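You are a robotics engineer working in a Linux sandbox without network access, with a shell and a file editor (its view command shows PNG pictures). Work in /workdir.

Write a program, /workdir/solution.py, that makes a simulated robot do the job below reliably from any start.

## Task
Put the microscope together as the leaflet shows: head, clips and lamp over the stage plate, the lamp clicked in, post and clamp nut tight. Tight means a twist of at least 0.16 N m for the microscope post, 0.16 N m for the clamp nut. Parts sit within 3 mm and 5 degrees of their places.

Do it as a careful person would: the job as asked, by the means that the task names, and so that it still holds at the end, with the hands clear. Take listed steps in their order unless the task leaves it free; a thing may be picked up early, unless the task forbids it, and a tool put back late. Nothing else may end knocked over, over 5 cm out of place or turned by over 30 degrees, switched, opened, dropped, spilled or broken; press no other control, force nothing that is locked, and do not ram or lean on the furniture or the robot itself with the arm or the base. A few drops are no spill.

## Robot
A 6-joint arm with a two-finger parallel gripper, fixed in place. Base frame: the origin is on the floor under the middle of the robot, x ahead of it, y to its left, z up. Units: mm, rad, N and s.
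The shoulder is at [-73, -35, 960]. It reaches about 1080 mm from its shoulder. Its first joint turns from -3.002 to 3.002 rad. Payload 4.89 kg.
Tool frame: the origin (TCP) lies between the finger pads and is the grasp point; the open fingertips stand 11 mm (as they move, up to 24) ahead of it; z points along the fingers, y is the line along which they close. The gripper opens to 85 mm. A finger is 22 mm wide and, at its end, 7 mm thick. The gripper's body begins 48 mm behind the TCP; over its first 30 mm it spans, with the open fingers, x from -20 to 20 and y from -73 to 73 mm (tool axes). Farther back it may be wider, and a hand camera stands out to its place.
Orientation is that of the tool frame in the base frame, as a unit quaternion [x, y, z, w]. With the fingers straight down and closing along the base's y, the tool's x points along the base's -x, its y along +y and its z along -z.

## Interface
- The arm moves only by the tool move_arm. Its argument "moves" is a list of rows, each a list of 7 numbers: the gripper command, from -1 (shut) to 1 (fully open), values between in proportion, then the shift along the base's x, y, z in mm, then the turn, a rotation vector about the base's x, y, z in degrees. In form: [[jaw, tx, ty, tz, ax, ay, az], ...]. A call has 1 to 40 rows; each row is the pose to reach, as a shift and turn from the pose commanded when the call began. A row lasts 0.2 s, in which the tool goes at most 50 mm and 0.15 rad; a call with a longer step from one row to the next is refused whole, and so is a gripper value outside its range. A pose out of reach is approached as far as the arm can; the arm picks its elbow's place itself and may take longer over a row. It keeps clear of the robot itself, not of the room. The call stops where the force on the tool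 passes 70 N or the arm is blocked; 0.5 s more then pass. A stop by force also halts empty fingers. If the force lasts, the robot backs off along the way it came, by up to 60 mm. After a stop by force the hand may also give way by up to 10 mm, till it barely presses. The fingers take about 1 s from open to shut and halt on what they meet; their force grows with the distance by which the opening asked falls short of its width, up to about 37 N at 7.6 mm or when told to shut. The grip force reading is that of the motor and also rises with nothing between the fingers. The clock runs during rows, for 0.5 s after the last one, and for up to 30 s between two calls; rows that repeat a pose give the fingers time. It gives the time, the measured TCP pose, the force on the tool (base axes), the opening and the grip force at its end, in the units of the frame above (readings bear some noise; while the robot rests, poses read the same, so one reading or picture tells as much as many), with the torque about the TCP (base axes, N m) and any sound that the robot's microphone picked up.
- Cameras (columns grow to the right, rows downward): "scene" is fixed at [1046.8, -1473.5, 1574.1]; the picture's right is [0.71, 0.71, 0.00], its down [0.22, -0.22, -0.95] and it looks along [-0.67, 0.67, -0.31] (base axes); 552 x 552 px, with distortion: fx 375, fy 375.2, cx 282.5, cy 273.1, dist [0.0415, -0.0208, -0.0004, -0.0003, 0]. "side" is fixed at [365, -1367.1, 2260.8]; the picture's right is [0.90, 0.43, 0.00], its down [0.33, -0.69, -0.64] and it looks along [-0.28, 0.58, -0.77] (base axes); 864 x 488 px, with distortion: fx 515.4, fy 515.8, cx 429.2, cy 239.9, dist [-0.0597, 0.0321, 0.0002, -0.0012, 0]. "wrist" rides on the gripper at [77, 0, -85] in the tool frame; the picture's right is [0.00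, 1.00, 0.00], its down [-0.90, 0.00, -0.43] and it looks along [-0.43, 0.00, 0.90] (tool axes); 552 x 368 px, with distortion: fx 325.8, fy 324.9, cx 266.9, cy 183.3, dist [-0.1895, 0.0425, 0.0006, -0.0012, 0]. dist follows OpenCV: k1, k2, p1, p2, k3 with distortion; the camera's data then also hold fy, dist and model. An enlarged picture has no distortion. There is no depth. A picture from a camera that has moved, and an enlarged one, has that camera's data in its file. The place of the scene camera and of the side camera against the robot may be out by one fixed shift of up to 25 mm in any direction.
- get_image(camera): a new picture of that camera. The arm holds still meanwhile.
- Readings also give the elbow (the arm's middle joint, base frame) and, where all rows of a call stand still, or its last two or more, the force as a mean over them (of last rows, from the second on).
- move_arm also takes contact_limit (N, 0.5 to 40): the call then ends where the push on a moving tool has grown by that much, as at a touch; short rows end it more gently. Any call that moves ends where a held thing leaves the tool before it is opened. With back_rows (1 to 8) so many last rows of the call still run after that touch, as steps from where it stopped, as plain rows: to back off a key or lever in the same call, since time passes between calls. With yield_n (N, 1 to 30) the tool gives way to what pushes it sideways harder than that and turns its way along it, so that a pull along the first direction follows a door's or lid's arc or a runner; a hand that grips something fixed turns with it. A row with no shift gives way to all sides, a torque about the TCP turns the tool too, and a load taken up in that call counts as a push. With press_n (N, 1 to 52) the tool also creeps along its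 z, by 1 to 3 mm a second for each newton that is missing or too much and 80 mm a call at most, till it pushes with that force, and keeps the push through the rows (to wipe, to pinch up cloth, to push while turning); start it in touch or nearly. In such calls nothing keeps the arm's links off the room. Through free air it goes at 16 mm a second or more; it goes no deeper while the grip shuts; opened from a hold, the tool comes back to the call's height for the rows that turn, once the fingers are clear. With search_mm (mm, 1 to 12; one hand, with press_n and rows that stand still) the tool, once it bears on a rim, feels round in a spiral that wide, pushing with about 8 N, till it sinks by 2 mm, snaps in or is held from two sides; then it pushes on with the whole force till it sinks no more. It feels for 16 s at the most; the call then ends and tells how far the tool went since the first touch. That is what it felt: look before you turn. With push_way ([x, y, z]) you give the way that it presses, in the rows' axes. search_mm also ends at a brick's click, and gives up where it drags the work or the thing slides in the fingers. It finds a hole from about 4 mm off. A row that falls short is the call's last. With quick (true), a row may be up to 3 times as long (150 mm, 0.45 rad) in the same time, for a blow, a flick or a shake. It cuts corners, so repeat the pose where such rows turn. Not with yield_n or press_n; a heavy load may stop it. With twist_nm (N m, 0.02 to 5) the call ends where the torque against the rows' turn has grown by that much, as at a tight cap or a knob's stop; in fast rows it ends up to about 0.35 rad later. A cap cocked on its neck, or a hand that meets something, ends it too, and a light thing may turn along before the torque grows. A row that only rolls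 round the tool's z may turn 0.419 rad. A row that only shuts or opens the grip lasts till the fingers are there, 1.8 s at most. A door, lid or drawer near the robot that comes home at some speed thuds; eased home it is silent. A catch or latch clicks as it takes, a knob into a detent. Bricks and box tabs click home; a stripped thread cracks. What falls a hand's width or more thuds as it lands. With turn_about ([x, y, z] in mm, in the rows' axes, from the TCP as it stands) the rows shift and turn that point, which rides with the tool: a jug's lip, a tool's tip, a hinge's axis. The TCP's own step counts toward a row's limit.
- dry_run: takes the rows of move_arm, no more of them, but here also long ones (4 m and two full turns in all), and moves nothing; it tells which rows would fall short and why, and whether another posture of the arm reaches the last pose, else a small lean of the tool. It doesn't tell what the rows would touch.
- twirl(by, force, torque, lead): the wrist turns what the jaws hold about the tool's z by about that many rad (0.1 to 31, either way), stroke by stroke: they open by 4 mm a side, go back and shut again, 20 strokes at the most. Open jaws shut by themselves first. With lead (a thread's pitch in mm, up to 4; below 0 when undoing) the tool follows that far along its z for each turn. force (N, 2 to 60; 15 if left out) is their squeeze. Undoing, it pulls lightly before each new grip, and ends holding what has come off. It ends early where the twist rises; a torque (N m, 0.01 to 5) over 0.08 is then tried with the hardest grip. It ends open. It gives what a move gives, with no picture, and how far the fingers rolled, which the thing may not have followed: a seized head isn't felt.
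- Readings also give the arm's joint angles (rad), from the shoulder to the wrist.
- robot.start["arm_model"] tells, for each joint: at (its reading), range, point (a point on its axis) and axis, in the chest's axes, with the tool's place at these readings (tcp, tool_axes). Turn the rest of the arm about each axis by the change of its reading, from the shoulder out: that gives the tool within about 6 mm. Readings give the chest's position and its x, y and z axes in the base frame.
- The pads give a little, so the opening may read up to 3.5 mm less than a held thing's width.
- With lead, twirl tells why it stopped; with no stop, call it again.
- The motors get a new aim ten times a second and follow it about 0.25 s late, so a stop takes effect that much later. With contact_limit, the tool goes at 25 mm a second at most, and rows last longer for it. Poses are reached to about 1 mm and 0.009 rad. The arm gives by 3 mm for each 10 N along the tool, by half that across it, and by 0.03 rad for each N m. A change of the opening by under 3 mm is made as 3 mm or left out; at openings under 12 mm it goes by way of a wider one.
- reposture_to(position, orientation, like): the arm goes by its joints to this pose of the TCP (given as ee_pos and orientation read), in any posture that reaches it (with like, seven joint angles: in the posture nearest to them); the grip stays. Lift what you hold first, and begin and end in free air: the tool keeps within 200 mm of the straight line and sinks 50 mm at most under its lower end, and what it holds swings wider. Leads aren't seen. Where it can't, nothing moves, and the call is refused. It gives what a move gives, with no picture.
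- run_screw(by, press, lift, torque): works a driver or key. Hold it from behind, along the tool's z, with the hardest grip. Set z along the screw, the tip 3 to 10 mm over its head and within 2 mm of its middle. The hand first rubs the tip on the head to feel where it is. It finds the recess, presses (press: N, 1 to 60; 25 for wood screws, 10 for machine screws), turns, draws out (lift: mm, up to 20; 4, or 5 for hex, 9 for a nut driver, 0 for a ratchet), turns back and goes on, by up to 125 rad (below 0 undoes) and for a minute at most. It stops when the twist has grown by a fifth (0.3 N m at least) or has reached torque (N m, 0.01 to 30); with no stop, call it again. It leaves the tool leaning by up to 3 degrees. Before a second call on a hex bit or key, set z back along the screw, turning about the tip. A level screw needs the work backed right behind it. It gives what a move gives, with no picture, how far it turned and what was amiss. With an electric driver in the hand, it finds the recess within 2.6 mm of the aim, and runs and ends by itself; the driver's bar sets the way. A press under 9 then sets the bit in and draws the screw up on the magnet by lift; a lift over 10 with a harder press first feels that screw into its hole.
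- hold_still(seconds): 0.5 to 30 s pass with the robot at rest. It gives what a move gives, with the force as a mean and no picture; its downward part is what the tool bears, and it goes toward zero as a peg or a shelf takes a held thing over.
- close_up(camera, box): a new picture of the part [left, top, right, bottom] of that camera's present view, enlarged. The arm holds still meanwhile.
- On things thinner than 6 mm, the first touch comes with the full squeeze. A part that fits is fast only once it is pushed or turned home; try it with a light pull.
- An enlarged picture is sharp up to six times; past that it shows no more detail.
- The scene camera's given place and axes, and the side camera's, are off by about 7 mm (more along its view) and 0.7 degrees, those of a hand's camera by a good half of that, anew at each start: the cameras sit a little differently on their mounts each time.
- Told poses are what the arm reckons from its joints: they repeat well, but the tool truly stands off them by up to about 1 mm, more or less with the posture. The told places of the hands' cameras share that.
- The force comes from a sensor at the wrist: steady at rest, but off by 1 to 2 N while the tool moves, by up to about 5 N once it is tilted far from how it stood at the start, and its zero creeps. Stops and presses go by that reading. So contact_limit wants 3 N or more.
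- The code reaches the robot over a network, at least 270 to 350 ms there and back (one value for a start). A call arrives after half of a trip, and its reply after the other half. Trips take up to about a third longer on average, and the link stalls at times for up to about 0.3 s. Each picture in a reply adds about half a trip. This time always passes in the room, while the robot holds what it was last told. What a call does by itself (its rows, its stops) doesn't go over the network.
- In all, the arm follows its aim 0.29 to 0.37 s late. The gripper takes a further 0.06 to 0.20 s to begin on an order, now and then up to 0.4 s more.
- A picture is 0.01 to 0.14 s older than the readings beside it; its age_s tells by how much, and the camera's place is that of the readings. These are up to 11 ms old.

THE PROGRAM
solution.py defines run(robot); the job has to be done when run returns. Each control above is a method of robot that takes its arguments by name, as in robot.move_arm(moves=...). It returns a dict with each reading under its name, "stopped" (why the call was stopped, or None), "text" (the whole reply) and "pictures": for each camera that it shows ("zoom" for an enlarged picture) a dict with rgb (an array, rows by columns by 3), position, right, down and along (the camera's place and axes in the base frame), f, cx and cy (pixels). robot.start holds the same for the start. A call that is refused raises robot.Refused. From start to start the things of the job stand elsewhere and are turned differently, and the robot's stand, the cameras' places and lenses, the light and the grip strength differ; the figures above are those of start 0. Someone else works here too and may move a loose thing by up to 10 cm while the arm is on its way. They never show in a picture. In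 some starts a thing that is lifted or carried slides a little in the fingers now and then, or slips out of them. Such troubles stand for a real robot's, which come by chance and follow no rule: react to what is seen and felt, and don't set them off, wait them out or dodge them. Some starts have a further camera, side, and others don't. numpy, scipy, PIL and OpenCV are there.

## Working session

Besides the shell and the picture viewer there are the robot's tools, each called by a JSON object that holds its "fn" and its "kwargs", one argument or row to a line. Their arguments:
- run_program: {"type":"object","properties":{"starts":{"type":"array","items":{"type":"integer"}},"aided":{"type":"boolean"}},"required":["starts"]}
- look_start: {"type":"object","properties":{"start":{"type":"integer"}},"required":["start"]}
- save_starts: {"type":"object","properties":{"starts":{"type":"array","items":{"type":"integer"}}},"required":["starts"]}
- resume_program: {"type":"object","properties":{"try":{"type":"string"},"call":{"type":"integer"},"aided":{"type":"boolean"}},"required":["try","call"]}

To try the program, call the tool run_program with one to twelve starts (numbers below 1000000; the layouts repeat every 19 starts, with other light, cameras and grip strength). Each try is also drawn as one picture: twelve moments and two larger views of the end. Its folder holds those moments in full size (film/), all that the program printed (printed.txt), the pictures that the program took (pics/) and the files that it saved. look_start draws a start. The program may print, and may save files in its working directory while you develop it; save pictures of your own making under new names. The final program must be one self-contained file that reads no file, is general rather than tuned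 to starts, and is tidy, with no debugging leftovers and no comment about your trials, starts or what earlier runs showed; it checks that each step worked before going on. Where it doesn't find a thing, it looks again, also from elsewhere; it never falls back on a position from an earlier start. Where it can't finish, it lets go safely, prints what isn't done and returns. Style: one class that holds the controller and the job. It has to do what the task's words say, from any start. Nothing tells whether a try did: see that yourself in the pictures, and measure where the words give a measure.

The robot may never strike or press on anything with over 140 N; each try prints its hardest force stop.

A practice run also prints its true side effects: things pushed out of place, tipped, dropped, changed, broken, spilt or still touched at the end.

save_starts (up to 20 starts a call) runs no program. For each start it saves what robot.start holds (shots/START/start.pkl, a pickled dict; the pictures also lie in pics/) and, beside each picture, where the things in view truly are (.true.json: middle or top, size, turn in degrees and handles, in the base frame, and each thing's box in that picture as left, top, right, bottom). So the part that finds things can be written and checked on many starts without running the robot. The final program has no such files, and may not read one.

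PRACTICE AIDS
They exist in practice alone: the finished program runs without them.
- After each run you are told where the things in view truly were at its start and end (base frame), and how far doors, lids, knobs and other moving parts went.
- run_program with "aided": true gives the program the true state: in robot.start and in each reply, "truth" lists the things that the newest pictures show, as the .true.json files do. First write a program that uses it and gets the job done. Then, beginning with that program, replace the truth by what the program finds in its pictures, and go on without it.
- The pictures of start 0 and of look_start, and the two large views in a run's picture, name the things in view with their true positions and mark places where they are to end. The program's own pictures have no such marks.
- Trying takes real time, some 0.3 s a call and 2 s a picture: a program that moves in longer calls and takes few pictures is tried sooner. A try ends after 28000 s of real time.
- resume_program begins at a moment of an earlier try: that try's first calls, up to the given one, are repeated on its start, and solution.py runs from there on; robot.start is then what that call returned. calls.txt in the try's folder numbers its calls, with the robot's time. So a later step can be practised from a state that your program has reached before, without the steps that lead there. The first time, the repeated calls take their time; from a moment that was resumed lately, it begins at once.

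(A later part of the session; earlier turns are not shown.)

```bash
cd /workdir/dev; ls -la; cat mk.sh; wc -l *.py; cat geo.py
```

```text
total 296
drwxr-xr-x 2 agent agent  4096 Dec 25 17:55 .
drwxr-xr-x 7 agent agent  4096 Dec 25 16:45 ..
-rw-r--r-- 1 agent agent   177 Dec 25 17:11 a1.py
-rw-r--r-- 1 agent agent  1230 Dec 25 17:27 a10.py
-rw-r--r-- 1 agent agent   692 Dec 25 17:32 a11.py
-rw-r--r-- 1 agent agent   792 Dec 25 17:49 a12.py
-rw-r--r-- 1 agent agent   650 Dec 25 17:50 a13.py
-rw-r--r-- 1 agent agent   632 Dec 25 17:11 a2.py
-rw-r--r-- 1 agent agent   373 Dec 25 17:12 a3.py
-rw-r--r-- 1 agent agent   710 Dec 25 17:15 a4.py
-rw-r--r-- 1 agent agent   225 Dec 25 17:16 a5.py
-rw-r--r-- 1 agent agent   663 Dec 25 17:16 a6.py
-rw-r--r-- 1 agent agent  1408 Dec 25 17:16 a7.py
-rw-r--r-- 1 agent agent  1152 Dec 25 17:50 a8.py
-rw-r--r-- 1 agent agent   388 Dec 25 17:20 a9.py
-rw-r--r-- 1 agent agent  5776 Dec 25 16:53 base.py
-rw-r--r-- 1 agent agent   507 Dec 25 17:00 cal2.pkl
-rw-r--r-- 1 agent agent 47309 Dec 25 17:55 core.py
-rw-r--r-- 1 agent agent  7246 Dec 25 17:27 ctl_1.py
-rw-r--r-- 1 agent agent  4837 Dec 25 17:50 ctl_2.py
-rw-r--r-- 1 agent agent  3115 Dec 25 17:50 ctl_3.py
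-rw-r--r-- 1 agent agent 10134 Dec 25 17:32 ctl_4.py
-rw-r--r-- 1 agent agent  1976 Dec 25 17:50 dbg.py
-rw-r--r-- 1 agent agent  1118 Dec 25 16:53 e1.py
-rw-r--r-- 1 agent agent  1042 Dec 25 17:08 e2.py
-rw-r--r-- 1 agent agent  2428 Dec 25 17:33 e3.py
-rw-r--r-- 1 agent agent  1568 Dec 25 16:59 f1.py
-rw-r--r-- 1 agent agent   596 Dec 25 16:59 f2.py
-rw-r--r-- 1 agent agent  2827 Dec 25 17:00 f3.py
-rw-r--r-- 1 agent agent  2559 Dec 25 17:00 f4.py
-rw-r--r-- 1 agent agent  3102 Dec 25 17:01 f5.py
-rw-r--r-- 1 agent agent 13938 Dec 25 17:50 geo.py
-rw-r--r-- 1 agent agent    91 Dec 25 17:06 mk.sh
-rw-r--r-- 1 agent agent   635 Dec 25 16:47 mont.py
-rw-r--r-- 1 agent agent  8039 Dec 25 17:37 parts.py
-rw-r--r-- 1 agent agent   200 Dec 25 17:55 pr.sh
-rw-r--r-- 1 agent agent   436 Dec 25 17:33 r1.py
-rw-r--r-- 1 agent agent   817 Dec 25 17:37 r2.py
-rw-r--r-- 1 agent agent   648 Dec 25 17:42 r3.py
-rw-r--r-- 1 agent agent   983 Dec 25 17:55 r4.py
-rw-r--r-- 1 agent agent  2682 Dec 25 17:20 t.py
-rw-r--r-- 1 agent agent  2488 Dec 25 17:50 things0.pkl
-rw-r--r-- 1 agent agent  2488 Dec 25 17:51 things1.pkl
-rw-r--r-- 1 agent agent  2488 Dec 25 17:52 things11.pkl
-rw-r--r-- 1 agent agent  2488 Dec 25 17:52 things15.pkl
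-rw-r--r-- 1 agent agent  2488 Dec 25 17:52 things16.pkl
-rw-r--r-- 1 agent agent  2488 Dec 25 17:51 things3.pkl
-rw-r--r-- 1 agent agent  2488 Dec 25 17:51 things5.pkl
-rw-r--r-- 1 agent agent  2488 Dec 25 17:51 things6.pkl
-rw-r--r-- 1 agent agent  2488 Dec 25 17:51 things7.pkl
-rw-r--r-- 1 agent agent  2488 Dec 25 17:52 things9.pkl
-rw-r--r-- 1 agent agent  2692 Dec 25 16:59 tools.py
-rw-r--r-- 1 agent agent   494 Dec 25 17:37 vw.py
cd /workdir/dev; cat geo.py parts.py ctl_*.py > core.py; cat core.py "$@" > ../solution.py
     5 a1.py
    18 a10.py
    11 a11.py
    13 a12.py
    11 a13.py
    12 a2.py
     7 a3.py
    16 a4.py
     4 a5.py
    15 a6.py
    16 a7.py
    23 a8.py
     9 a9.py
    98 base.py
   903 core.py
   141 ctl_1.py
    81 ctl_2.py
    53 ctl_3.py
   178 ctl_4.py
    35 dbg.py
    16 e1.py
    16 e2.py
    47 e3.py
    24 f1.py
    11 f2.py
    30 f3.py
    28 f4.py
    34 f5.py
   300 geo.py
    13 mont.py
   150 parts.py
     8 r1.py
    14 r2.py
    10 r3.py
    17 r4.py
    45 t.py
    52 tools.py
    11 vw.py
  2475 total
import functools
import itertools

import cv2
import numpy as np
from scipy import ndimage
from scipy.spatial.transform import Rotation

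X, Y, Z = np.eye(3)
OTHER, DARK, LIGHT, CHROME = range(4)


def unit(v):
    v = np.asarray(v, float)
    return v / np.linalg.norm(v, axis=-1, keepdims=True)


def rotvec(v):
    return cv2.Rodrigues(np.asarray(v, float))[0]


def rot(axis, degrees):
    return rotvec(unit(axis) * np.radians(degrees))


def swing(a, b):
    """The least rotation that takes direction a to direction b."""
    a, b = unit(a), unit(b)
    axis = np.cross(a, b)
    if np.linalg.norm(axis) < 1e-9:
        axis = np.cross(a, Y if abs(a[1]) < 0.9 else X)
    return rotvec(unit(axis) * np.arccos(np.clip(a @ b, -1, 1)))


def turn_between(a, b):
    """Rotation vector (base axes) that takes rotation a to rotation b."""
    return Rotation.from_matrix(b[:3, :3] @ a[:3, :3].T).as_rotvec()


def pose(p=(0, 0, 0), R=None):
    T = np.eye(4)
    T[:3, 3] = p
    if R is not None:
        T[:3, :3] = R
    return T


def inv(T):
    return pose(-T[:3, :3].T @ T[:3, 3], T[:3, :3].T)


def apply(T, points):
    return np.asarray(points, float) @ T[:3, :3].T + T[:3, 3]


def lathe(profile, colour, at=None, rims=(), limbs=()):
    """A turned shape from (radius, height) pairs, running counter-clockwise round the material.

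    rims and limbs index the corners and sides whose outlines are sharp enough to measure by."""
    return dict(profile=np.array(profile, float), colour=colour, at=pose() if at is None else at,
                rims=rims, limbs=limbs)


def box(low, high, colour, at=None, edges=''):
    """A box; edges holds 't' for those round its top, 'b' its bottom and 'v' the upright ones."""
    return dict(low=np.array(low, float), high=np.array(high, float), colour=colour,
                at=pose() if at is None else at, edges=edges)


def placed(shapes, T):
    return [dict(s, at=T @ s['at']) for s in shapes]


def circle(r, z, gap):
    a = np.linspace(0, 2 * np.pi, max(12, int(2 * np.pi * r / gap)), endpoint=False)
    return np.c_[r * np.cos(a), r * np.sin(a), np.full(len(a), z)]


def surface(shapes, gap=2.5):
    """Points about gap mm apart all over the shapes."""
    def spaced(a, b):
        return np.linspace(a, b, 2 + int(np.linalg.norm(b - a) / gap))

    clouds = []
    for s in shapes:
        if 'profile' in s:
            sides = zip(s['profile'], s['profile'][1:])
            points = np.vstack([circle(r, z, gap) for a, b in sides for r, z in spaced(a, b)])
        else:
            points = np.stack(np.meshgrid(*map(spaced, s['low'], s['high'])), axis=-1).reshape(-1, 3)
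            points = points[np.any((points == s['low']) | (points == s['high']), axis=1)]
        clouds.append(apply(s['at'], points))
    points = np.vstack(clouds)
    return points[np.unique(np.round(points / (0.4 * gap)), axis=0, return_index=True)[1]]


def cast(shapes, eye, points):
    """First hit of the rays from eye through points: fraction of the way, and colour (-1: none)."""
    best = np.full(len(points), np.inf)
    colour = np.full(len(points), -1)
    with np.errstate(all='ignore'):
        for s in shapes:
            R = s['at'][:3, :3]
            o = (eye - s['at'][:3, 3]) @ R
            d = (points - eye) @ R
            if 'profile' in s:
                (r0, z0), (r1, z1) = s['profile'][:-1].T[:, :, None], s['profile'][1:].T[:, :, None]
                z1 = np.where(z1 == z0, z0 + 0.01, z1)
                k = (r1 - r0) / (z1 - z0)
                ro = r0 + k * (o[2] - z0)
                a = d[:, 0] ** 2 + d[:, 1] ** 2 - (k * d[:, 2]) ** 2
                b = d[:, :2] @ o[:2] - k * ro * d[:, 2]
                root = np.sqrt(b * b - a * (o[:2] @ o[:2] - ro * ro))
                t = np.stack([(-b - root) / a, (-b + root) / a])
                u = (o[2] + t * d[:, 2] - z0) / (z1 - z0)
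                t = np.where((u >= 0) & (u <= 1) & (t > 0), t, np.inf).min(axis=(0, 1))
            else:
                ta, tb = (s['low'] - o) / d, (s['high'] - o) / d
                near, far = np.minimum(ta, tb).max(axis=1), np.maximum(ta, tb).min(axis=1)
                t = np.where((near <= far) & (near > 0), near, np.inf)
            colour[t < best] = s['colour']
            best = np.minimum(best, t)
    return best, colour


def outline(shapes, eye, gap, counts=None):
    """Points and tangents along the edges and limbs of shapes, about gap mm apart, as seen from eye."""
    points, tangents = [], []

    def line(a, b, T):
        n = max(2, int(np.linalg.norm(b - a) / gap))
        points.append(apply(T, a + np.outer((np.arange(n) + 1) / (n + 1), b - a)))
        tangents.append(np.tile(T[:3, :3] @ unit(b - a), (n, 1)))

    for s in shapes:
        T = s['at']
        if 'profile' in s:
            o = (eye - T[:3, 3]) @ T[:3, :3]
            for i in s['rims']:
                rim = circle(*s['profile'][i], gap)
                points.append(apply(T, rim))
                tangents.append(unit(np.cross(Z, rim)) @ T[:3, :3].T)
            for i in s['limbs']:
                (r0, z0), (r1, z1) = s['profile'][i:i + 2]
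                c = (r0 + (r1 - r0) * (o[2] - z0) / (z1 - z0)) / (np.hypot(o[0], o[1]) + 1e-9)
                if abs(c) < 0.9:
                    for a in np.arctan2(o[1], o[0]) + np.array([1, -1]) * np.arccos(c):
                        e = np.array([np.cos(a), np.sin(a), 0])
                        line(e * r0 + Z * z0, e * r1 + Z * z1, T)
        else:
            (x0, y0, z0), (x1, y1, z1) = s['low'], s['high']
            ring = np.array([[x0, y0, 0], [x1, y0, 0], [x1, y1, 0], [x0, y1, 0], [x0, y0, 0]])
            for a, b in zip(ring, ring[1:]):
                for kind, p, q in (('t', a + Z * z1, b + Z * z1), ('b', a + Z * z0, b + Z * z0),
                                   ('v', a + Z * z0, a + Z * z1)):
                    if kind in s['edges']:
                        line(p, q, T)
    if not points:
        return np.zeros((0, 3)), np.zeros((0, 3))
    return np.vstack(points), np.vstack(tangents)


def project(view, points):
    c = (points - view['T'][:3, 3]) @ view['T'][:3, :3]
    return c[..., :2] / np.maximum(c[..., 2:], 1.0) * view['f'] + view['c']


def sample(image, uv):
    """Bilinear values of image at the pixel places uv (rows, columns, 2)."""
    return cv2.remap(image, uv.astype(np.float32), None, cv2.INTER_LINEAR, borderMode=cv2.BORDER_REPLICATE)


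def seen_edges(view, shapes, others, gap):
    """The visible outline points of shapes, with their pixels and unit normals in the picture."""
    eye = view['T'][:3, 3]
    points, tangents = outline(shapes, eye, gap)
    uv = project(view, points)
    h, w = view['image'].shape[:2]
    keep = (uv[:, 0] > 4) & (uv[:, 0] < w - 5) & (uv[:, 1] > 4) & (uv[:, 1] < h - 5)
    keep &= (1 - cast(shapes + others, eye, points)[0]) * np.linalg.norm(points - eye, axis=1) < 0.8
    along = unit(project(view, points + 0.2 * tangents) - uv + 1e-9)
    return points[keep], uv[keep], np.c_[-along[:, 1], along[:, 0]][keep]


def edge_offsets(view, uv, normal, reach):
    """Signed distance in pixels to the nearest clear edge along each normal, and its strength."""
    steps = np.arange(-np.ceil(reach) - 2, np.ceil(reach) + 2.1, 0.5)
    across = uv[:, None] + steps[None, :, None] * normal[:, None]
    side = np.c_[normal[:, 1], -normal[:, 0]][:, None] * 1.5
    values = sum(sample(view['image'], across + k * side) for k in (-1, 0, 1)) / 3
    slope = np.linalg.norm(values[:, 4:] - values[:, :-4], axis=2) / 2
    steps = steps[3:-3]
    left, mid, right = slope[:, :-2], slope[:, 1:-1], slope[:, 2:]
    merit = ((mid >= left) & (mid > right)) * np.sqrt(np.minimum(mid, 25)) * np.exp(-(steps / reach) ** 2)
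    rows, i = np.arange(len(uv)), merit.argmax(axis=1)
    left, mid, right = left[rows, i], mid[rows, i], right[rows, i]
    fine = np.clip(0.5 * (left - right) / (left - 2 * mid + right - 1e-6), -0.5, 0.5)
    return steps[i] + 0.5 * fine, mid * (merit[rows, i] > 0)


def fit(shapes, T, views, others=(), reaches=(2.5, 1.6, 1.0, 0.6, 0.4, 0.3), slack=(5, 5, 5, 5, 5, 5),
        axes=np.eye(3), pivot=(0, 0, 0), wobble=0.3, camera=None):
    """Refines the pose T till the outlines of shapes lie on the edges in the views.

    slack is how far T may be off, in mm along and degrees about axes; wobble how far each view's
    place may be. With camera (the mount's error so far) that is refined too. Returns the pose,
    the share of the outline that found an edge, the mount's error, and each view's own shift."""
    prior = np.r_[slack[:3], np.radians(slack[3:]), [10, 10, 15], np.radians([1, 1, 1]), [wobble] * 3 * len(views)]
    prior = 1 / prior ** 2
    total, support = np.zeros(len(prior)), 0.0
    for reach in reaches:
        centre, rows, offsets, weights, scales = apply(T, pivot), [], [], [], []
        for i, view in enumerate(views):
            at = view['T'] if camera is None else view['told'] @ camera
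            view = dict(view, T=pose(total[12 + 3 * i:15 + 3 * i]) @ at)
            px = view['f'] / np.linalg.norm(centre - at[:3, 3])
            hidden = list(others) + view.get('hand', [])
            points, uv, normal = seen_edges(view, placed(shapes, T), hidden, max(0.7, 3 / px))
            if len(points) < 5:
                continue
            offset, strength = edge_offsets(view, uv, normal, max(1.6, reach * px))
            c = apply(inv(view['T']), points)
            slope = np.c_[normal, -np.sum(normal * c[:, :2], axis=1) / c[:, 2]] * view['f'] / c[:, 2:]
            world = slope @ at[:3, :3].T
            row = np.zeros((len(points), len(prior)))
            row[:, :6] = np.c_[world @ axes, np.cross(points - centre, world) @ axes]
            if camera is not None:
                row[:, 6:12] = -np.c_[slope, np.cross(c, slope)]
            row[:, 12 + 3 * i:15 + 3 * i] = -world
            rows.append(row)
            offsets.append(offset)
            weights.append(np.clip((strength - 1.2) / 4, 0, 1))
            scales.append(np.tile([max(0.6, 0.4 * reach * px), max(1.0, 0.25 * px)], (len(points), 1)))
        if not rows:
            return T, 0.0, camera, total[12:].reshape(-1, 3)
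        J, offset, weight, scale = np.vstack(rows), np.concatenate(offsets), np.concatenate(weights), np.vstack(scales)
        step = np.zeros(len(prior))
        for _ in range(6):
            w = weight / (1 + ((offset - J @ step) / scale[:, 0]) ** 2) ** 2 / scale[:, 0] ** 2 / 3
            step = np.linalg.solve((J.T * w) @ J + np.diag(prior), (J.T * w) @ offset - prior * total)
        total += step
        support = float(np.mean(weight * (np.abs(offset - J @ step) < scale[:, 1])))
        T = pose(centre + axes @ step[:3], rotvec(axes @ step[3:6])) @ pose(-centre) @ T
        if camera is not None:
            camera = camera @ pose(step[6:9], rotvec(step[9:12]))
    return T, support, camera, total[12:].reshape(-1, 3)


def from_above(view, image, height, low, high, cell):
    """The image laid onto a level plane; rows run along y and columns along x."""
    x, y = np.meshgrid(np.arange(low[0], high[0], cell), np.arange(low[1], high[1], cell))
    uv = project(view, np.dstack([x, y, np.full(x.shape, height)]))
    return cv2.remap(image, uv.astype(np.float32), None, cv2.INTER_LINEAR)


def probes(shapes, count=50):
    """Three groups of (x, y, z, colour) rows: points on top of, all over and just beside the shapes."""
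    cloud, eye = surface(shapes), 1e4 * Z
    x, y = np.meshgrid(*(np.arange(cloud[:, i].min() - 6, cloud[:, i].max() + 6) for i in (0, 1)))
    share, colour = (a.reshape(x.shape) for a in cast(shapes, eye, np.c_[x.ravel(), y.ravel(), 0 * x.ravel()]))
    distance, nearest = ndimage.distance_transform_edt(colour < 0, return_indices=True)
    plain = DARK if np.all(colour <= DARK) else CHROME
    table = np.dstack([x, y, 1e4 * (1 - share[tuple(nearest)]), np.where(colour < 0, plain, colour)])
    top, beside = table[ndimage.binary_erosion(colour > OTHER)], table[(distance > 3) & (distance < 5)]
    matt = [s for s in shapes if s['colour'] in (DARK, LIGHT)]
    body = np.pad(surface(matt), ((0, 0), (0, 1)), constant_values=OTHER) if matt else top
    return [rows[np.random.default_rng(0).permutation(len(rows))[:count]] for rows in (top, body, beside)]


def sweep(views, shapes, rests, area, size, cell=2.0):
    """Scored poses on the level area of this size at which the colours in the views suit the shapes."""
    pad = int(80 / cell)
    columns, rows = (int(length / cell) for length in size)
    x, y = np.meshgrid(*(cell * (np.arange(-pad, n + pad) - n / 2) for n in (columns, rows)))

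    @functools.cache
    def layer(colour, level):
        points = apply(area, np.dstack([x, y, np.full(x.shape, 3.0 * level)]))
        seen = np.array([sample(v['classes'][colour], project(v, points)) for v in views])
        return np.where(np.isfinite(seen).sum(axis=0) > 1, np.fmin.reduce(seen), 0)

    def match(group, R):
        shifts = np.round(group[:, :3] @ R.T / [cell, cell, 3]).astype(int) + [pad, pad, 0]
        return sum(layer(colour, level)[j:j + rows, i:i + columns]
                   for (i, j, level), colour in zip(shifts, group[:, 3])) / len(group)

    found = []
    for k, rest in enumerate(rests):
        top, body, beside = probes(placed(shapes, rest))
        for R in (rot(Z, yaw) for yaw in range(0, 360, 6)):
            score = np.sqrt(match(top, R)) * match(body, R) * (1 - 0.65 * match(beside, R))
            for j, i in np.argwhere((score > 0.36) & (score == ndimage.maximum_filter(score, 9))):
                place = [x[j + pad, i + pad], y[j + pad, i + pad], 0]
                found.append((float(score[j, i]) * (0.9 if k else 1.0), area @ pose(place, R) @ rest))
    return found


def corners_of(boxes):
    """All corners of boxes given by their low and high ones."""
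    return boxes[:, np.array(list(np.ndindex(2, 2, 2))), np.arange(3)].reshape(-1, 3)
```

```bash
cd /workdir/dev; cat parts.py ctl_1.py
```

```text
def rod(a, b, profile, colour, **marks):
    """A lathe shape along the line from a to b; profile is a function of the length."""
    a, b = np.array(a, float), np.array(b, float)
    return lathe(profile(np.linalg.norm(b - a)), colour, pose(a, swing(Z, b - a)), **marks)


def disc(x, y, radius, z=0.05):
    return lathe([(radius, z), (0, z)], OTHER, pose([x, y, 0]), rims=[0])


def cup(x, y, outer, inner, height):
    return lathe([(outer, 0), (outer, height), (inner, height), (inner, 0)], OTHER, pose([x, y, 0]),
                 rims=[1, 2], limbs=[0])


def rounded_box(low, high, r, colour):
    low, high = np.array(low, float), np.array(high, float)
    corners = [np.array(c) for c in itertools.product(*zip(low + r, high - r))]
    return [box(low + r * (1 - axis), high - r * (1 - axis), colour) for axis in (X, Y, Z)] + [
        rod(a, b, lambda n: [(r, 0), (r, n)], colour, limbs=[0])
        for a, b in itertools.combinations(corners, 2) if np.sum(a != b) == 1]


def tray(*holders):
    corners = [(137.3, 102.3, 5.5), (-137.3, 102.3, 5.5), (-137.3, -102.3, 5.5), (137.3, -102.3, 5.5)]
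    return list(holders) + [rod(a, b, lambda n: [(2.5, 0), (2.5, n)], OTHER, limbs=[0])
                            for a, b in zip(corners, corners[1:] + corners)]


def resting(kind, R, lift=0.0):
    """The pose of a part that lies turned by R, centred over the origin, lift above the floor."""
    cloud = CLOUDS[kind] @ R.T
    low, high = cloud.min(axis=0), cloud.max(axis=0)
    return pose([*-(low + high)[:2] / 2, lift - low[2]], R)


TUBES = [pose([x, -13.9, 99.8], rot(X, 25)) for x in (-28, 28)]
NECK = [(0, 0, 27), (0, 0, 42.7), (0, -2.8, 52.9), (0, -9.8, 57.7), (0, -18.9, 53.1)]
SHAPES = {
    'stand-tray': tray(cup(62, -30, 6.5, 2.1, 13), cup(109, -30, 6.5, 2.1, 13), cup(5, 54.5, 17.5, 13.6, 10),
                       lathe([(20, 0), (20, 7), (0, 7)], OTHER, pose([85, 47, 0]))),
    'optics-tray': tray(cup(-65, 60, 10.4, 3.1, 13), cup(55, 35, 27.6, 23.6, 12)),
    'foot': [box([-60, -85, -22], [60, 85, 0], LIGHT, edges='t'),
             disc(0, -25, 29.4), disc(21, 14, 2.1), disc(-21, 14, 2.1), disc(44, 22, 5.4, 0.2),
             lathe([(16, 0), (16, 4), (3.9, 4)], LIGHT, pose([0, 58, 0]), rims=[1]),
             lathe([(3.9, 4), (3.9, 15.5), (0, 15.5)], CHROME, pose([0, 58, 0]), limbs=[0])],
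    'plate': [lathe([(0, 0), (28.3, 0), (29, 0.7), (29, 6.5), (28.5, 7), (0, 7)], DARK, rims=[2, 3])],
    'clip': [lathe([(0, -10), (1.9, -10), (1.9, 0), (6, 0), (6, 11.5), (5, 12.6)], CHROME, rims=[3, 5], limbs=[1, 3]),
             lathe([(5, 12.6), (0, 12.6)], LIGHT),
             box([-4, -44, 2.8], [4, -5, 3.6], LIGHT, edges='t')],
    'lamp': [lathe([(0, 0), (9, 0), (9, 24.8), (3.5, 27.5), (0, 27.5)], DARK, rims=[1, 2], limbs=[1]),
             lathe([(0, -10), (2.9, -10), (2.9, 0)], CHROME, limbs=[1]),
             rod((0, -17.5, 53), (0, -25.5, 42.1), lambda n: [(0, 0), (4, 0), (6.4, 3.7), (6.4, n), (0, n)], DARK,
                 rims=[3], limbs=[1, 2])]
    + [rod(a, b, lambda n: [(0, 0), (2.7, 0), (2.7, n), (0, n)], CHROME, limbs=[1]) for a, b in zip(NECK, NECK[1:])],
    'post': [lathe([(0, 0), (13, 0), (13, 70), (10, 70), (10, 118.5), (8, 120.7), (3.9, 120.7), (3.9, 133), (0, 133)],
                   CHROME, rims=[2, 3, 4, 5, 7], limbs=[1, 3, 6])],
    'ring': [lathe([(10.3, 0.8), (18, 0.8), (18, 11.3), (10.3, 11.3), (10.3, 0.8)], DARK, rims=[0, 1, 2, 3], limbs=[1])],
    'arm': [lathe([(10.2, 0), (18, 0), (18, 40), (10.2, 40), (10.2, 0)], LIGHT, rims=[1, 2, 3], limbs=[1]),
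            lathe([(23.3, 9), (29.5, 9), (29.5, 26), (24.5, 26), (23.3, 25), (23.3, 9)], LIGHT, pose([0, -83, 0]),
                  rims=[0, 1, 2, 3], limbs=[1]),
            box([-14, -48.8, 2], [14, -12, 39.7], LIGHT, edges='t'), box([-11, -57, 10], [11, -48.8, 25], LIGHT)]
    + [lathe([(0, 14.3), (12.5, 14.3), (12.5, 26.6), (7, 28.6), (0, 28.6)], DARK, pose([0, -34, 21.5], rot(Y, a)),
             rims=[1, 2, 3], limbs=[1]) for a in (-90, 90)],
    'nut': [lathe([(0, 0.7), (15.1, 0.7), (15.1, 12), (14.6, 12), (14.6, 15.8), (8, 17.5), (0, 18)], DARK,
                  rims=[1, 4], limbs=[1])],
    'head': [lathe([(0, 0), (21.5, 0), (22.8, 1.5), (22.8, 40)], DARK, rims=[2], limbs=[2])]
    + rounded_box([-44, -22, 40], [44, 22, 73.7], 3, LIGHT)
    + [lathe([(14.4, -38), (14.4, 0), (12.7, 0), (11.6, -1.2), (11.6, -22), (0, -22)], DARK, at, rims=[1, 2], limbs=[0])
       for at in TUBES],
    'eyepiece': [lathe([(0, 0.5), (11.2, 0.5), (11.2, 20)], CHROME, rims=[1], limbs=[1]),
                 lathe([(11.2, 20), (14.3, 20), (14.3, 25.6), (14.3, 27.8), (14.3, 41.5), (12.9, 44), (8.5, 44)], DARK,
                       rims=[1, 2, 3, 5, 6], limbs=[1, 3]),
                 lathe([(8.5, 44), (0, 44)], OTHER)],
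}
CLOUDS = {kind: surface(shapes) for kind, shapes in SHAPES.items()}
UPRIGHT = np.eye(3)
RESTS = {kind: [resting(kind, *way) for way in ways] for kind, ways in {
    'head': [(UPRIGHT,), (rot(X, -90),), (rot(X, 80),)],
    'arm': [(UPRIGHT,)],
    'plate': [(UPRIGHT, 7), (UPRIGHT,)],
    'post': [(UPRIGHT,), (rot(X, 90),)],
    'eyepiece': [(UPRIGHT,), (rot(X, 180),), (rot(X, 90),)],
    'ring': [(UPRIGHT,)],
    'nut': [(UPRIGHT,), (rot(X, 180),), (rot(X, 90),)],
    'lamp': [(UPRIGHT, 3), (rot(Y, 90) @ rot(Z, 6),), (rot(Y, -90) @ rot(Z, -6),)],
    'clip': [(UPRIGHT, 3), (rot(X, 16),), (rot(X, 168),), (rot(Y, 90),), (rot(Y, -90),)],
}.items()}
# Where a part may be gripped: from and to which height on its axis, how wide it is there, and the
# directions of the closing line (degrees about that axis, from the part's y).
GRIPS = {
    'plate': [(0.5, 7, 58, [0])],
    'clip': [(0, 12, 12, [90, 270]), (4, 12, 12, [0, 180])],
    'lamp': [(0, 24.8, 18, [90, 270, 6, -6, 174, 186]), (28, 43, 5.4, [6, -6, 174, 186])],
    'post': [(85, 118, 20, [0]), (35, 70, 26, [0])],
    'ring': [(0.5, 11.5, 36, [0])],
    'arm': [(12, 40, 36, [90, 270])],
    'nut': [(1, 15, 30, [0])],
    'head': [(44, 71, 44, [0, 180])],
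    'eyepiece': [(22, 42, 28.6, [0])],
}
# The leaflet's steps: the part, what it goes onto, its place there, and how far it goes in.
STEPS = {
    'plate': ('foot', pose([0, -25, -3.5]), 4),
    'clip 1': ('foot', pose([-21, 14, 0]), 10),
    'clip 2': ('foot', pose([21, 14, 0]), 10),
    'lamp': ('foot', pose([44, 22, 0], rot(Z, -43.1)), 10),
    'post': ('foot', pose([0, 58, 4]), 12),
    'ring': ('foot', pose([0, 58, 74]), 64),
    'arm': ('foot', pose([0, 58, 86]), 52),
    'nut': ('foot', pose([0, 58, 126]), 12),
    'head': ('arm', pose([0, -83, -14]), 40),
    'eyepiece 1': ('head', TUBES[0] @ pose([0, 0, -20]), 20),
    'eyepiece 2': ('head', TUBES[1] @ pose([0, 0, -20]), 20),
}
ROUND = ('plate', 'post', 'ring', 'nut', 'eyepiece')
TRAYS = ('stand-tray', 'optics-tray')
SCREWED = ('post', 'nut')
PARTS = ('head', 'arm', 'plate', 'post', 'eyepiece 1', 'eyepiece 2', 'ring', 'nut', 'lamp', 'clip 1', 'clip 2')


def kind_of(name):
    return name.split()[0]


def apart(kind, a, b):
    """How far two poses of a part differ, in mm and in degrees; a round part may be turned about its axis."""
    middle = CLOUDS[kind].mean(axis=0) * ([0, 0, 1] if kind in ROUND else 1)
    cosine = a[:3, 2] @ b[:3, 2] if kind in ROUND else (np.trace(a[:3, :3].T @ b[:3, :3]) - 1) / 2
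    return np.linalg.norm(apply(a, middle) - apply(b, middle)), np.degrees(np.arccos(np.clip(cosine, -1, 1)))


def spins(kind, T):
    """The poses that a part at T can't be told from; for a round part, the first has its y level."""
    if kind not in ROUND:
        return [T]
    start = np.degrees(np.arctan2(T[2, 1], T[2, 0]))
    return [T @ pose(R=rot(Z, start + turn)) for turn in range(0, 360, 20)]


def grip_cost(grip, depth):
    """How poor a grip is when the fingertips go this far past the part's axis: by the length that the pads hold."""
    held = 0.5 * np.count_nonzero(grip['strip'] < depth - 0.7)
    return 14 / held + 6 / grip['width'] if held >= 2 else np.inf


class Trouble(Exception):
    """A step that did not go as it should."""


CAMERA_MOUNT = pose([77, 0, -85], Rotation.from_matrix([[0, -0.9028, -0.43], [1, 0, 0], [0, -0.43, 0.9028]]).as_matrix())
DOWN = np.diag([-1.0, 1.0, -1.0])
BENCH_GUESS = 740.0


def tip(width):
    """How far the fingertips stand ahead of the TCP at this opening."""
    return 24.3 - 57.15 * (1 - np.sqrt(1 - ((width / 2 - 5.87) / 57.15) ** 2))


def hand_boxes(width):
    """The fingers, links, body and camera as boxes (low and high corners) in the tool frame."""
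    h, t = width / 2, tip(width)
    side = np.array([[[-11, h, t - 14], [11, h + 8, t]], [[-11, h, t - 38], [11, h + 13, t - 14]],
                     [[-19, h, t - 60], [19, h + 32, t - 38]], [[-20, 0, -90], [20, max(h + 32, 68), -50]]])
    other = np.stack([side[:, 0], side[:, 1]], axis=1)
    other[:, :, 1] = -side[:, ::-1, 1]
    return np.vstack([side, other, [[[-52, -42, -150], [40, 42, -70]], [[40, -17, -125], [104, 17, -78]],
                                    [[-45, -45, -300], [45, 45, -150]]]])


class MicroscopeJob:
    """Controls the arm and assembles the microscope."""

    def __init__(self, robot):
        self.robot = robot
        model = robot.start['arm_model']
        points = np.array(model['point']) + robot.start['chest position']
        side = unit(model['axis'][1])
        flat = points - np.outer(points @ side, side)
        self.shoulder = points[0]
        self.side_offset = (points[6] - points[0]) @ side
        self.upper_arm = np.linalg.norm(flat[3] - flat[1])
        self.forearm = np.linalg.norm(flat[4] - flat[3])
        tcp, axes = np.array(model['tcp']) + robot.start['chest position'], np.array(model['tool_axes'])
        self.hand_length = (tcp - points[5]) @ axes[2]
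        self.wrist_length = (points[4] - points[6]) @ unit(model['axis'][5])
        self.roll_limit = model['range'][6][1]
        self.lens = robot.start['pictures']['wrist']
        self.camera_error = pose()
        self.jaw = 1.0
        self.things, self.held, self.grasp = {}, None, pose()
        self.floor, self.white = BENCH_GUESS, np.ones(3)
        self.take(robot.start)

    # ---------------------------------------------------------------- arm

    def take(self, reply):
        self.reply = reply
        self.tool = pose(reply['ee_pos'], Rotation.from_quat(reply['orientation']).as_matrix())
        self.force = np.array(reply['contact_force'], float)
        self.width = float(reply['gripper_width'])
        return reply

    def posture(self, T):
        """Elbow-up posture for the tool pose T: the angles that orient the tool, the wrist's
        joints and the reach to spare in mm (negative where T can't be taken)."""
        z = T[:3, 2]
        wrist = T[:3, 3] - self.hand_length * z
        r = wrist - self.shoulder
        pan = np.arctan2(r[1], r[0]) - np.arcsin(min(1.0, self.side_offset / np.hypot(r[0], r[1])))
        out, side = np.array([np.cos(pan), np.sin(pan), 0]), np.array([-np.sin(pan), np.cos(pan), 0])
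        axis = unit(np.cross(side, z))
        inner = wrist + self.wrist_length * axis
        span = np.hypot((inner - self.shoulder) @ out, inner[2] - self.shoulder[2])
        roll = np.arctan2(-axis @ T[:3, 1], axis @ T[:3, 0])
        angles = np.array([pan, np.arctan2(axis[2], -axis @ out), np.arccos(side @ z), roll])
        spare = min(self.upper_arm + self.forearm - 8 - span, span - 240, 300 * (self.roll_limit - 0.12 - abs(roll)))
        return angles, np.array([wrist, inner, inner - self.side_offset * side]), spare

    @staticmethod
    def orientation(angles):
        pan, pitch, yaw, roll = angles
        out, side = np.array([np.cos(pan), np.sin(pan), 0]), np.array([-np.sin(pan), np.cos(pan), 0])
        axis = -out * np.cos(pitch) + Z * np.sin(pitch)
        z = side * np.cos(yaw) + np.cross(axis, side) * np.sin(yaw)
        x = axis * np.cos(roll) + np.cross(z, axis) * np.sin(roll)
        return np.c_[x, np.cross(z, x), z]

    def between(self, a, b, step=40.0, turn=0.13):
        """Poses from a (left out) to b on a straight line, turning the way the wrist's range allows."""
        qa, qb = self.posture(a)[0], self.posture(b)[0]
        n = int(max(1, np.ceil(np.linalg.norm(b[:3, 3] - a[:3, 3]) / step),
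                    np.ceil(np.linalg.norm(turn_between(a, b)) / turn), np.ceil(abs(qb[3] - qa[3]) / turn)))
        while True:
            way = [pose(a[:3, 3] + (b[:3, 3] - a[:3, 3]) * k / n, self.orientation(qa + (qb - qa) * k / n))
                   for k in range(1, n + 1)]
            if max(np.linalg.norm(turn_between(p, q)) for p, q in zip([a] + way, way)) <= 1.1 * turn:
                return way
            n += 1 + n // 8

    def follow(self, way, settle=2, **options):
        """Runs through these tool poses; False if a call was stopped."""
        way = list(way) + [way[-1]] * settle
        origin = self.tool
        for first in range(0, len(way), 40):
            part = way[first:first + 40]
            rows = [[self.jaw, *(T[:3, 3] - origin[:3, 3]), *np.degrees(turn_between(origin, T))] for T in part]
            self.take(self.robot.move_arm(moves=[[float(v) for v in row] for row in rows], **options))
            origin = part[-1]
            if self.reply['stopped'] or np.linalg.norm(self.tool[:3, 3] - origin[:3, 3]) > 15:
                return False
        return True

    def move(self, T, step=40.0, turn=0.13, **options):
        return self.follow(self.between(self.tool, T, step, turn), **options)

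    def set_jaws(self, width):
        self.jaw = float(np.clip(width / 42.5 - 1, -1, 1))
        self.take(self.robot.move_arm(moves=[[self.jaw, 0, 0, 0, 0, 0, 0]] * 2))

    # ---------------------------------------------------------------- pictures

    def picture(self, centre, radius):
        """An enlarged, undistorted wrist picture of the ball round centre."""
        lens = self.lens
        height, width = lens['rgb'].shape[:2]
        c = apply(inv(self.tool @ CAMERA_MOUNT @ self.camera_error), centre)
        xy = c[:2] / c[2]
        r2 = xy @ xy
        u, v = xy * (1 + lens['dist'][0] * r2 + lens['dist'][1] * r2 * r2) * lens['f'] + [lens['cx'], lens['cy']]
        half = float(np.clip(lens['f'] * radius / c[2], height / 12, height / 2))
        wide = min(half * width / height, width / 2)
        u, v = np.clip(u, wide, width - wide), np.clip(v, half, height - half)
        shot = self.robot.close_up(camera='wrist', box=[int(u - wide), int(v - half), int(u + wide), int(v + half)])
        return self.make_view(shot['pictures']['zoom'])

    def make_view(self, shot):
        told = self.tool @ CAMERA_MOUNT
        image = cv2.GaussianBlur(np.asarray(shot['rgb'], np.float32), (0, 0), 0.9)
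        return dict(image=image, told=told, T=told @ self.camera_error, f=shot['f'],
                    c=np.array([shot['cx'], shot['cy']]),
                    hand=[box(low, high, DARK, self.tool) for low, high in hand_boxes(self.width)[:8]])

    def viewpoint(self, centre, distance, heading, slant):
        """Tool pose whose camera sees centre above the fingers, looking slant degrees off the vertical."""
        R = rot(Z, heading) @ rot(Y, 15 - slant) @ DOWN
        eye = centre - distance * (R @ rot(Y, -15) @ Z)
        return pose(eye - R @ CAMERA_MOUNT[:3, 3], R)
```

```bash
cd /workdir/dev; cat ctl_2.py ctl_3.py
```

```text
    # ---------------------------------------------------------------- finding the work

    def foot_in(self, view):
        """The foot's pose if this view shows it: a pale oblong of its size that bears its holes."""
        image = view['image']
        bright = image.sum(axis=2)
        pale = (image[..., 0] > 0.96 * image[..., 1]) & (bright > 0.55 * np.percentile(bright, 98))
        low, cell = view['T'][:2, 3] - 700, 2.0
        plan = from_above(view, pale.astype(np.uint8), BENCH_GUESS + 22, low, low + 1400, cell)
        plan = cv2.morphologyEx(plan, cv2.MORPH_OPEN, np.ones((5, 5), np.uint8))
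        best = (None, 0.55)
        for contour in cv2.findContours(plan, cv2.RETR_EXTERNAL, cv2.CHAIN_APPROX_SIMPLE)[0]:
            centre, size, angle = cv2.minAreaRect(contour)
            short, long = sorted(np.array(size) * cell)
            if not (100 < short < 155 and 140 < long < 210):
                continue
            middle = np.r_[low + np.array(centre) * cell, BENCH_GUESS + 22]
            for flip, scale in itertools.product((0, 180), (1.0, 172 / long)):
                eye = view['T'][:3, 3]
                T = pose(eye + (middle - eye) * scale, rot(Z, angle + flip + 90 * (size[0] > size[1])))
                T, support = fit(SHAPES['foot'], T, [view], reaches=(12, 8, 5, 3, 2, 1), slack=(20, 20, 20, 1, 1, 10))[:2]
                support *= fit(SHAPES['foot'][1:], T, [view], reaches=(1,), slack=[0.1] * 6)[1]
                if support > best[1]:
                    best = (T, support)
        return best[0]

    def search_foot(self):
        """Sweeps the surroundings with the wrist camera, starting where the arm stands."""
        r = self.tool[:3, 3] - self.shoulder
        first = np.degrees(np.arctan2(r[1], r[0]))
        for radius, turn in itertools.product((500, 620), (0, -30, -60, 30, 60, -90, 90)):
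            R = rot(Z, first + turn)
            T = pose(self.shoulder + R @ [radius, 0, 160], R @ rot(Y, -12) @ DOWN)
            if abs(first + turn) < 140 and self.move(T):
                foot = self.foot_in(self.picture(apply(T, [0, 0, 300]), 1000))
                if foot is not None:
                    return foot
        return None

    def calibrate(self):
        """Finds how the wrist camera sits on its mount, the foot's exact pose, and the light's colour."""
        views = self.look(self.cloud('foot'), 7, 260, ['foot'])
        foot, support, self.camera_error, _ = fit(
            SHAPES['foot'], self.things['foot'], views, reaches=(12, 8, 5, 3, 2, 1.2, 0.8, 0.5, 0.3, 0.3),
            slack=(20, 20, 20, 0.01, 0.01, 5), camera=self.camera_error)
        self.things['foot'], self.floor = foot, foot[2, 3] - 22
        spots = apply(foot, [[[45, -40, 0], [-45, -40, 0], [-40, 40, 0], [0, 25, 0], [35, 50, 0]]])
        self.white = np.median([sample(v['image'], project(v, spots)) for v in views], axis=(0, 1, 2)) / [1, 0.97, 0.88]
        return support > 0.8

    def blue_patches(self, view):
        """The level poses of the tray-sized blue patches in a view."""
        image = view['image'] / self.white
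        low, cell = view['T'][:2, 3] - 900, 2.0
        blue = (image[..., 2] > 1.15 * image[..., 1]).astype(np.uint8)
        plan = cv2.morphologyEx(from_above(view, blue, self.floor + 9, low, low + 1800, cell), cv2.MORPH_OPEN, np.ones((2, 2)))
        found = []
        for contour in cv2.findContours(plan, cv2.RETR_EXTERNAL, cv2.CHAIN_APPROX_SIMPLE)[0]:
            centre, size, angle = cv2.minAreaRect(contour)
            if 120 < min(size) * cell < 260 and max(size) * cell < 340:
                found.append(pose([*(low + np.array(centre) * cell), self.floor + 4], rot(Z, angle + 90 * (size[0] < size[1]))))
        return found

    def survey(self):
        """Looks over the trays beside the foot and finds the parts that are still to be fitted."""
        foot = self.things['foot']
        overview = self.look(apply(foot, [[-400, 0, 0], [400, 0, 0]]), 1, 560)[0]
        areas = []
        for patch in self.blue_patches(overview):
            views = self.look(apply(patch, [[-120, -85, 0], [120, 85, 40]]), 3, 420)
            guesses = [T for view in views for T in self.blue_patches(view) if np.linalg.norm(T[:3, 3] - patch[:3, 3]) < 100]
            fits = [(*fit(SHAPES[kind], T @ pose(R=rot(Z, flip)), views, reaches=(5, 3, 1.5, 1), slack=(9, 9, 0.3, 0.01, 0.01, 3))[:2], kind)
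                    for T in guesses[:2] or [patch] for kind in TRAYS for flip in (0, 180)]
            T, _, kind = max(fits, key=lambda f: fit(SHAPES[f[2]][:-4], f[0], views, reaches=(1,), slack=[0.1] * 6)[1])
            self.things[kind] = T
            areas.append((views, T, (300, 230)))
        for name in PARTS:
            T, score = self.recognise(name, areas)
            if score > 0.3:
                self.things[name] = T

    def classify(self, view, known):
        """Marks how dark, light or just colourless each pixel is; known things' pixels are left open."""
        image = view['image'] / self.white
        level = image.mean(axis=2)
        plain = np.clip((0.125 - (image[..., 1] - image[..., 0]) / (level + 0.05)) / 0.06, 0, 1)
        px = view['f'] / (view['T'][2, 3] - self.floor)
        covered = np.zeros(level.shape, bool)
        for name in known:
            u, v = np.round(project(view, self.cloud(name))).astype(int).T
            inside = (u >= 0) & (u < level.shape[1]) & (v >= 0) & (v < level.shape[0])
            covered[v[inside], u[inside]] = True
        covered = ndimage.binary_dilation(covered, iterations=int(2 * px) + 1)
        covered[[0, -1]] = covered[:, [0, -1]] = True
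        maps = {OTHER: ndimage.grey_closing(plain, int(20 * px)), CHROME: plain,
                DARK: plain * np.clip((0.66 - level) / 0.15, 0, 1), LIGHT: plain * np.clip((level - 0.32) / 0.12, 0, 1)}
        view['classes'] = {colour: np.where(covered, np.nan, ndimage.maximum_filter(value, 3)).astype(np.float32)
                           for colour, value in maps.items()}

    def cloud(self, name):
        return apply(self.things[name], CLOUDS[kind_of(name)])

    def shapes_near(self, centre, radius, without=()):
        return [s for name, T in self.things.items() if name not in without and 'tray' not in name
                and np.linalg.norm(self.cloud(name) - centre, axis=1).min() < radius
                for s in placed(SHAPES[kind_of(name)], T)]

    def refine(self, name, T, views, reaches=(3, 2, 1.2, 0.7, 0.4, 0.3)):
        """Fits a loose part's pose to the views; returns it and how much of its outline was seen."""
        kind = kind_of(name)
        middle = CLOUDS[kind].mean(axis=0)
        others = self.shapes_near(apply(T, middle), 110, [name])
        tilt = 10 if kind in ('clip', 'lamp') else 0.2 if abs(T[2, 2]) > 0.999 else 5
        return fit(SHAPES[kind], T, views, others, reaches, (5, 5, 4, tilt, tilt, 10), pivot=middle)[:2]

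    def recognise(self, name, areas):
        """Searches areas (views, pose, size) for a part; returns its likeliest pose and a score."""
        kind = kind_of(name)
        guesses = []
        for views, area, size in areas:
            for view in views:
                self.classify(view, [n for n in self.things if n != name and 'tray' not in n])
            guesses += [(*guess, views) for guess in sweep(views, SHAPES[kind], RESTS[kind], area, size)
                        if apply(inv(self.things['foot']), guess[1][:3, 3])[1] < 150]
        best, tried = (None, 0.0), []
        for colours, T, views in sorted(guesses, key=lambda guess: -guess[0]):
            if len(tried) < 10 and colours > best[1] and not any(np.all(np.less(apart(kind, T, U), (6, 25))) for U in tried):
                tried.append(T)
                T, edges = self.refine(name, T, views)
                self.log.append((name, colours, edges, T))
                if colours * edges > best[1]:
                    best = (T, colours * edges)
        return best
```

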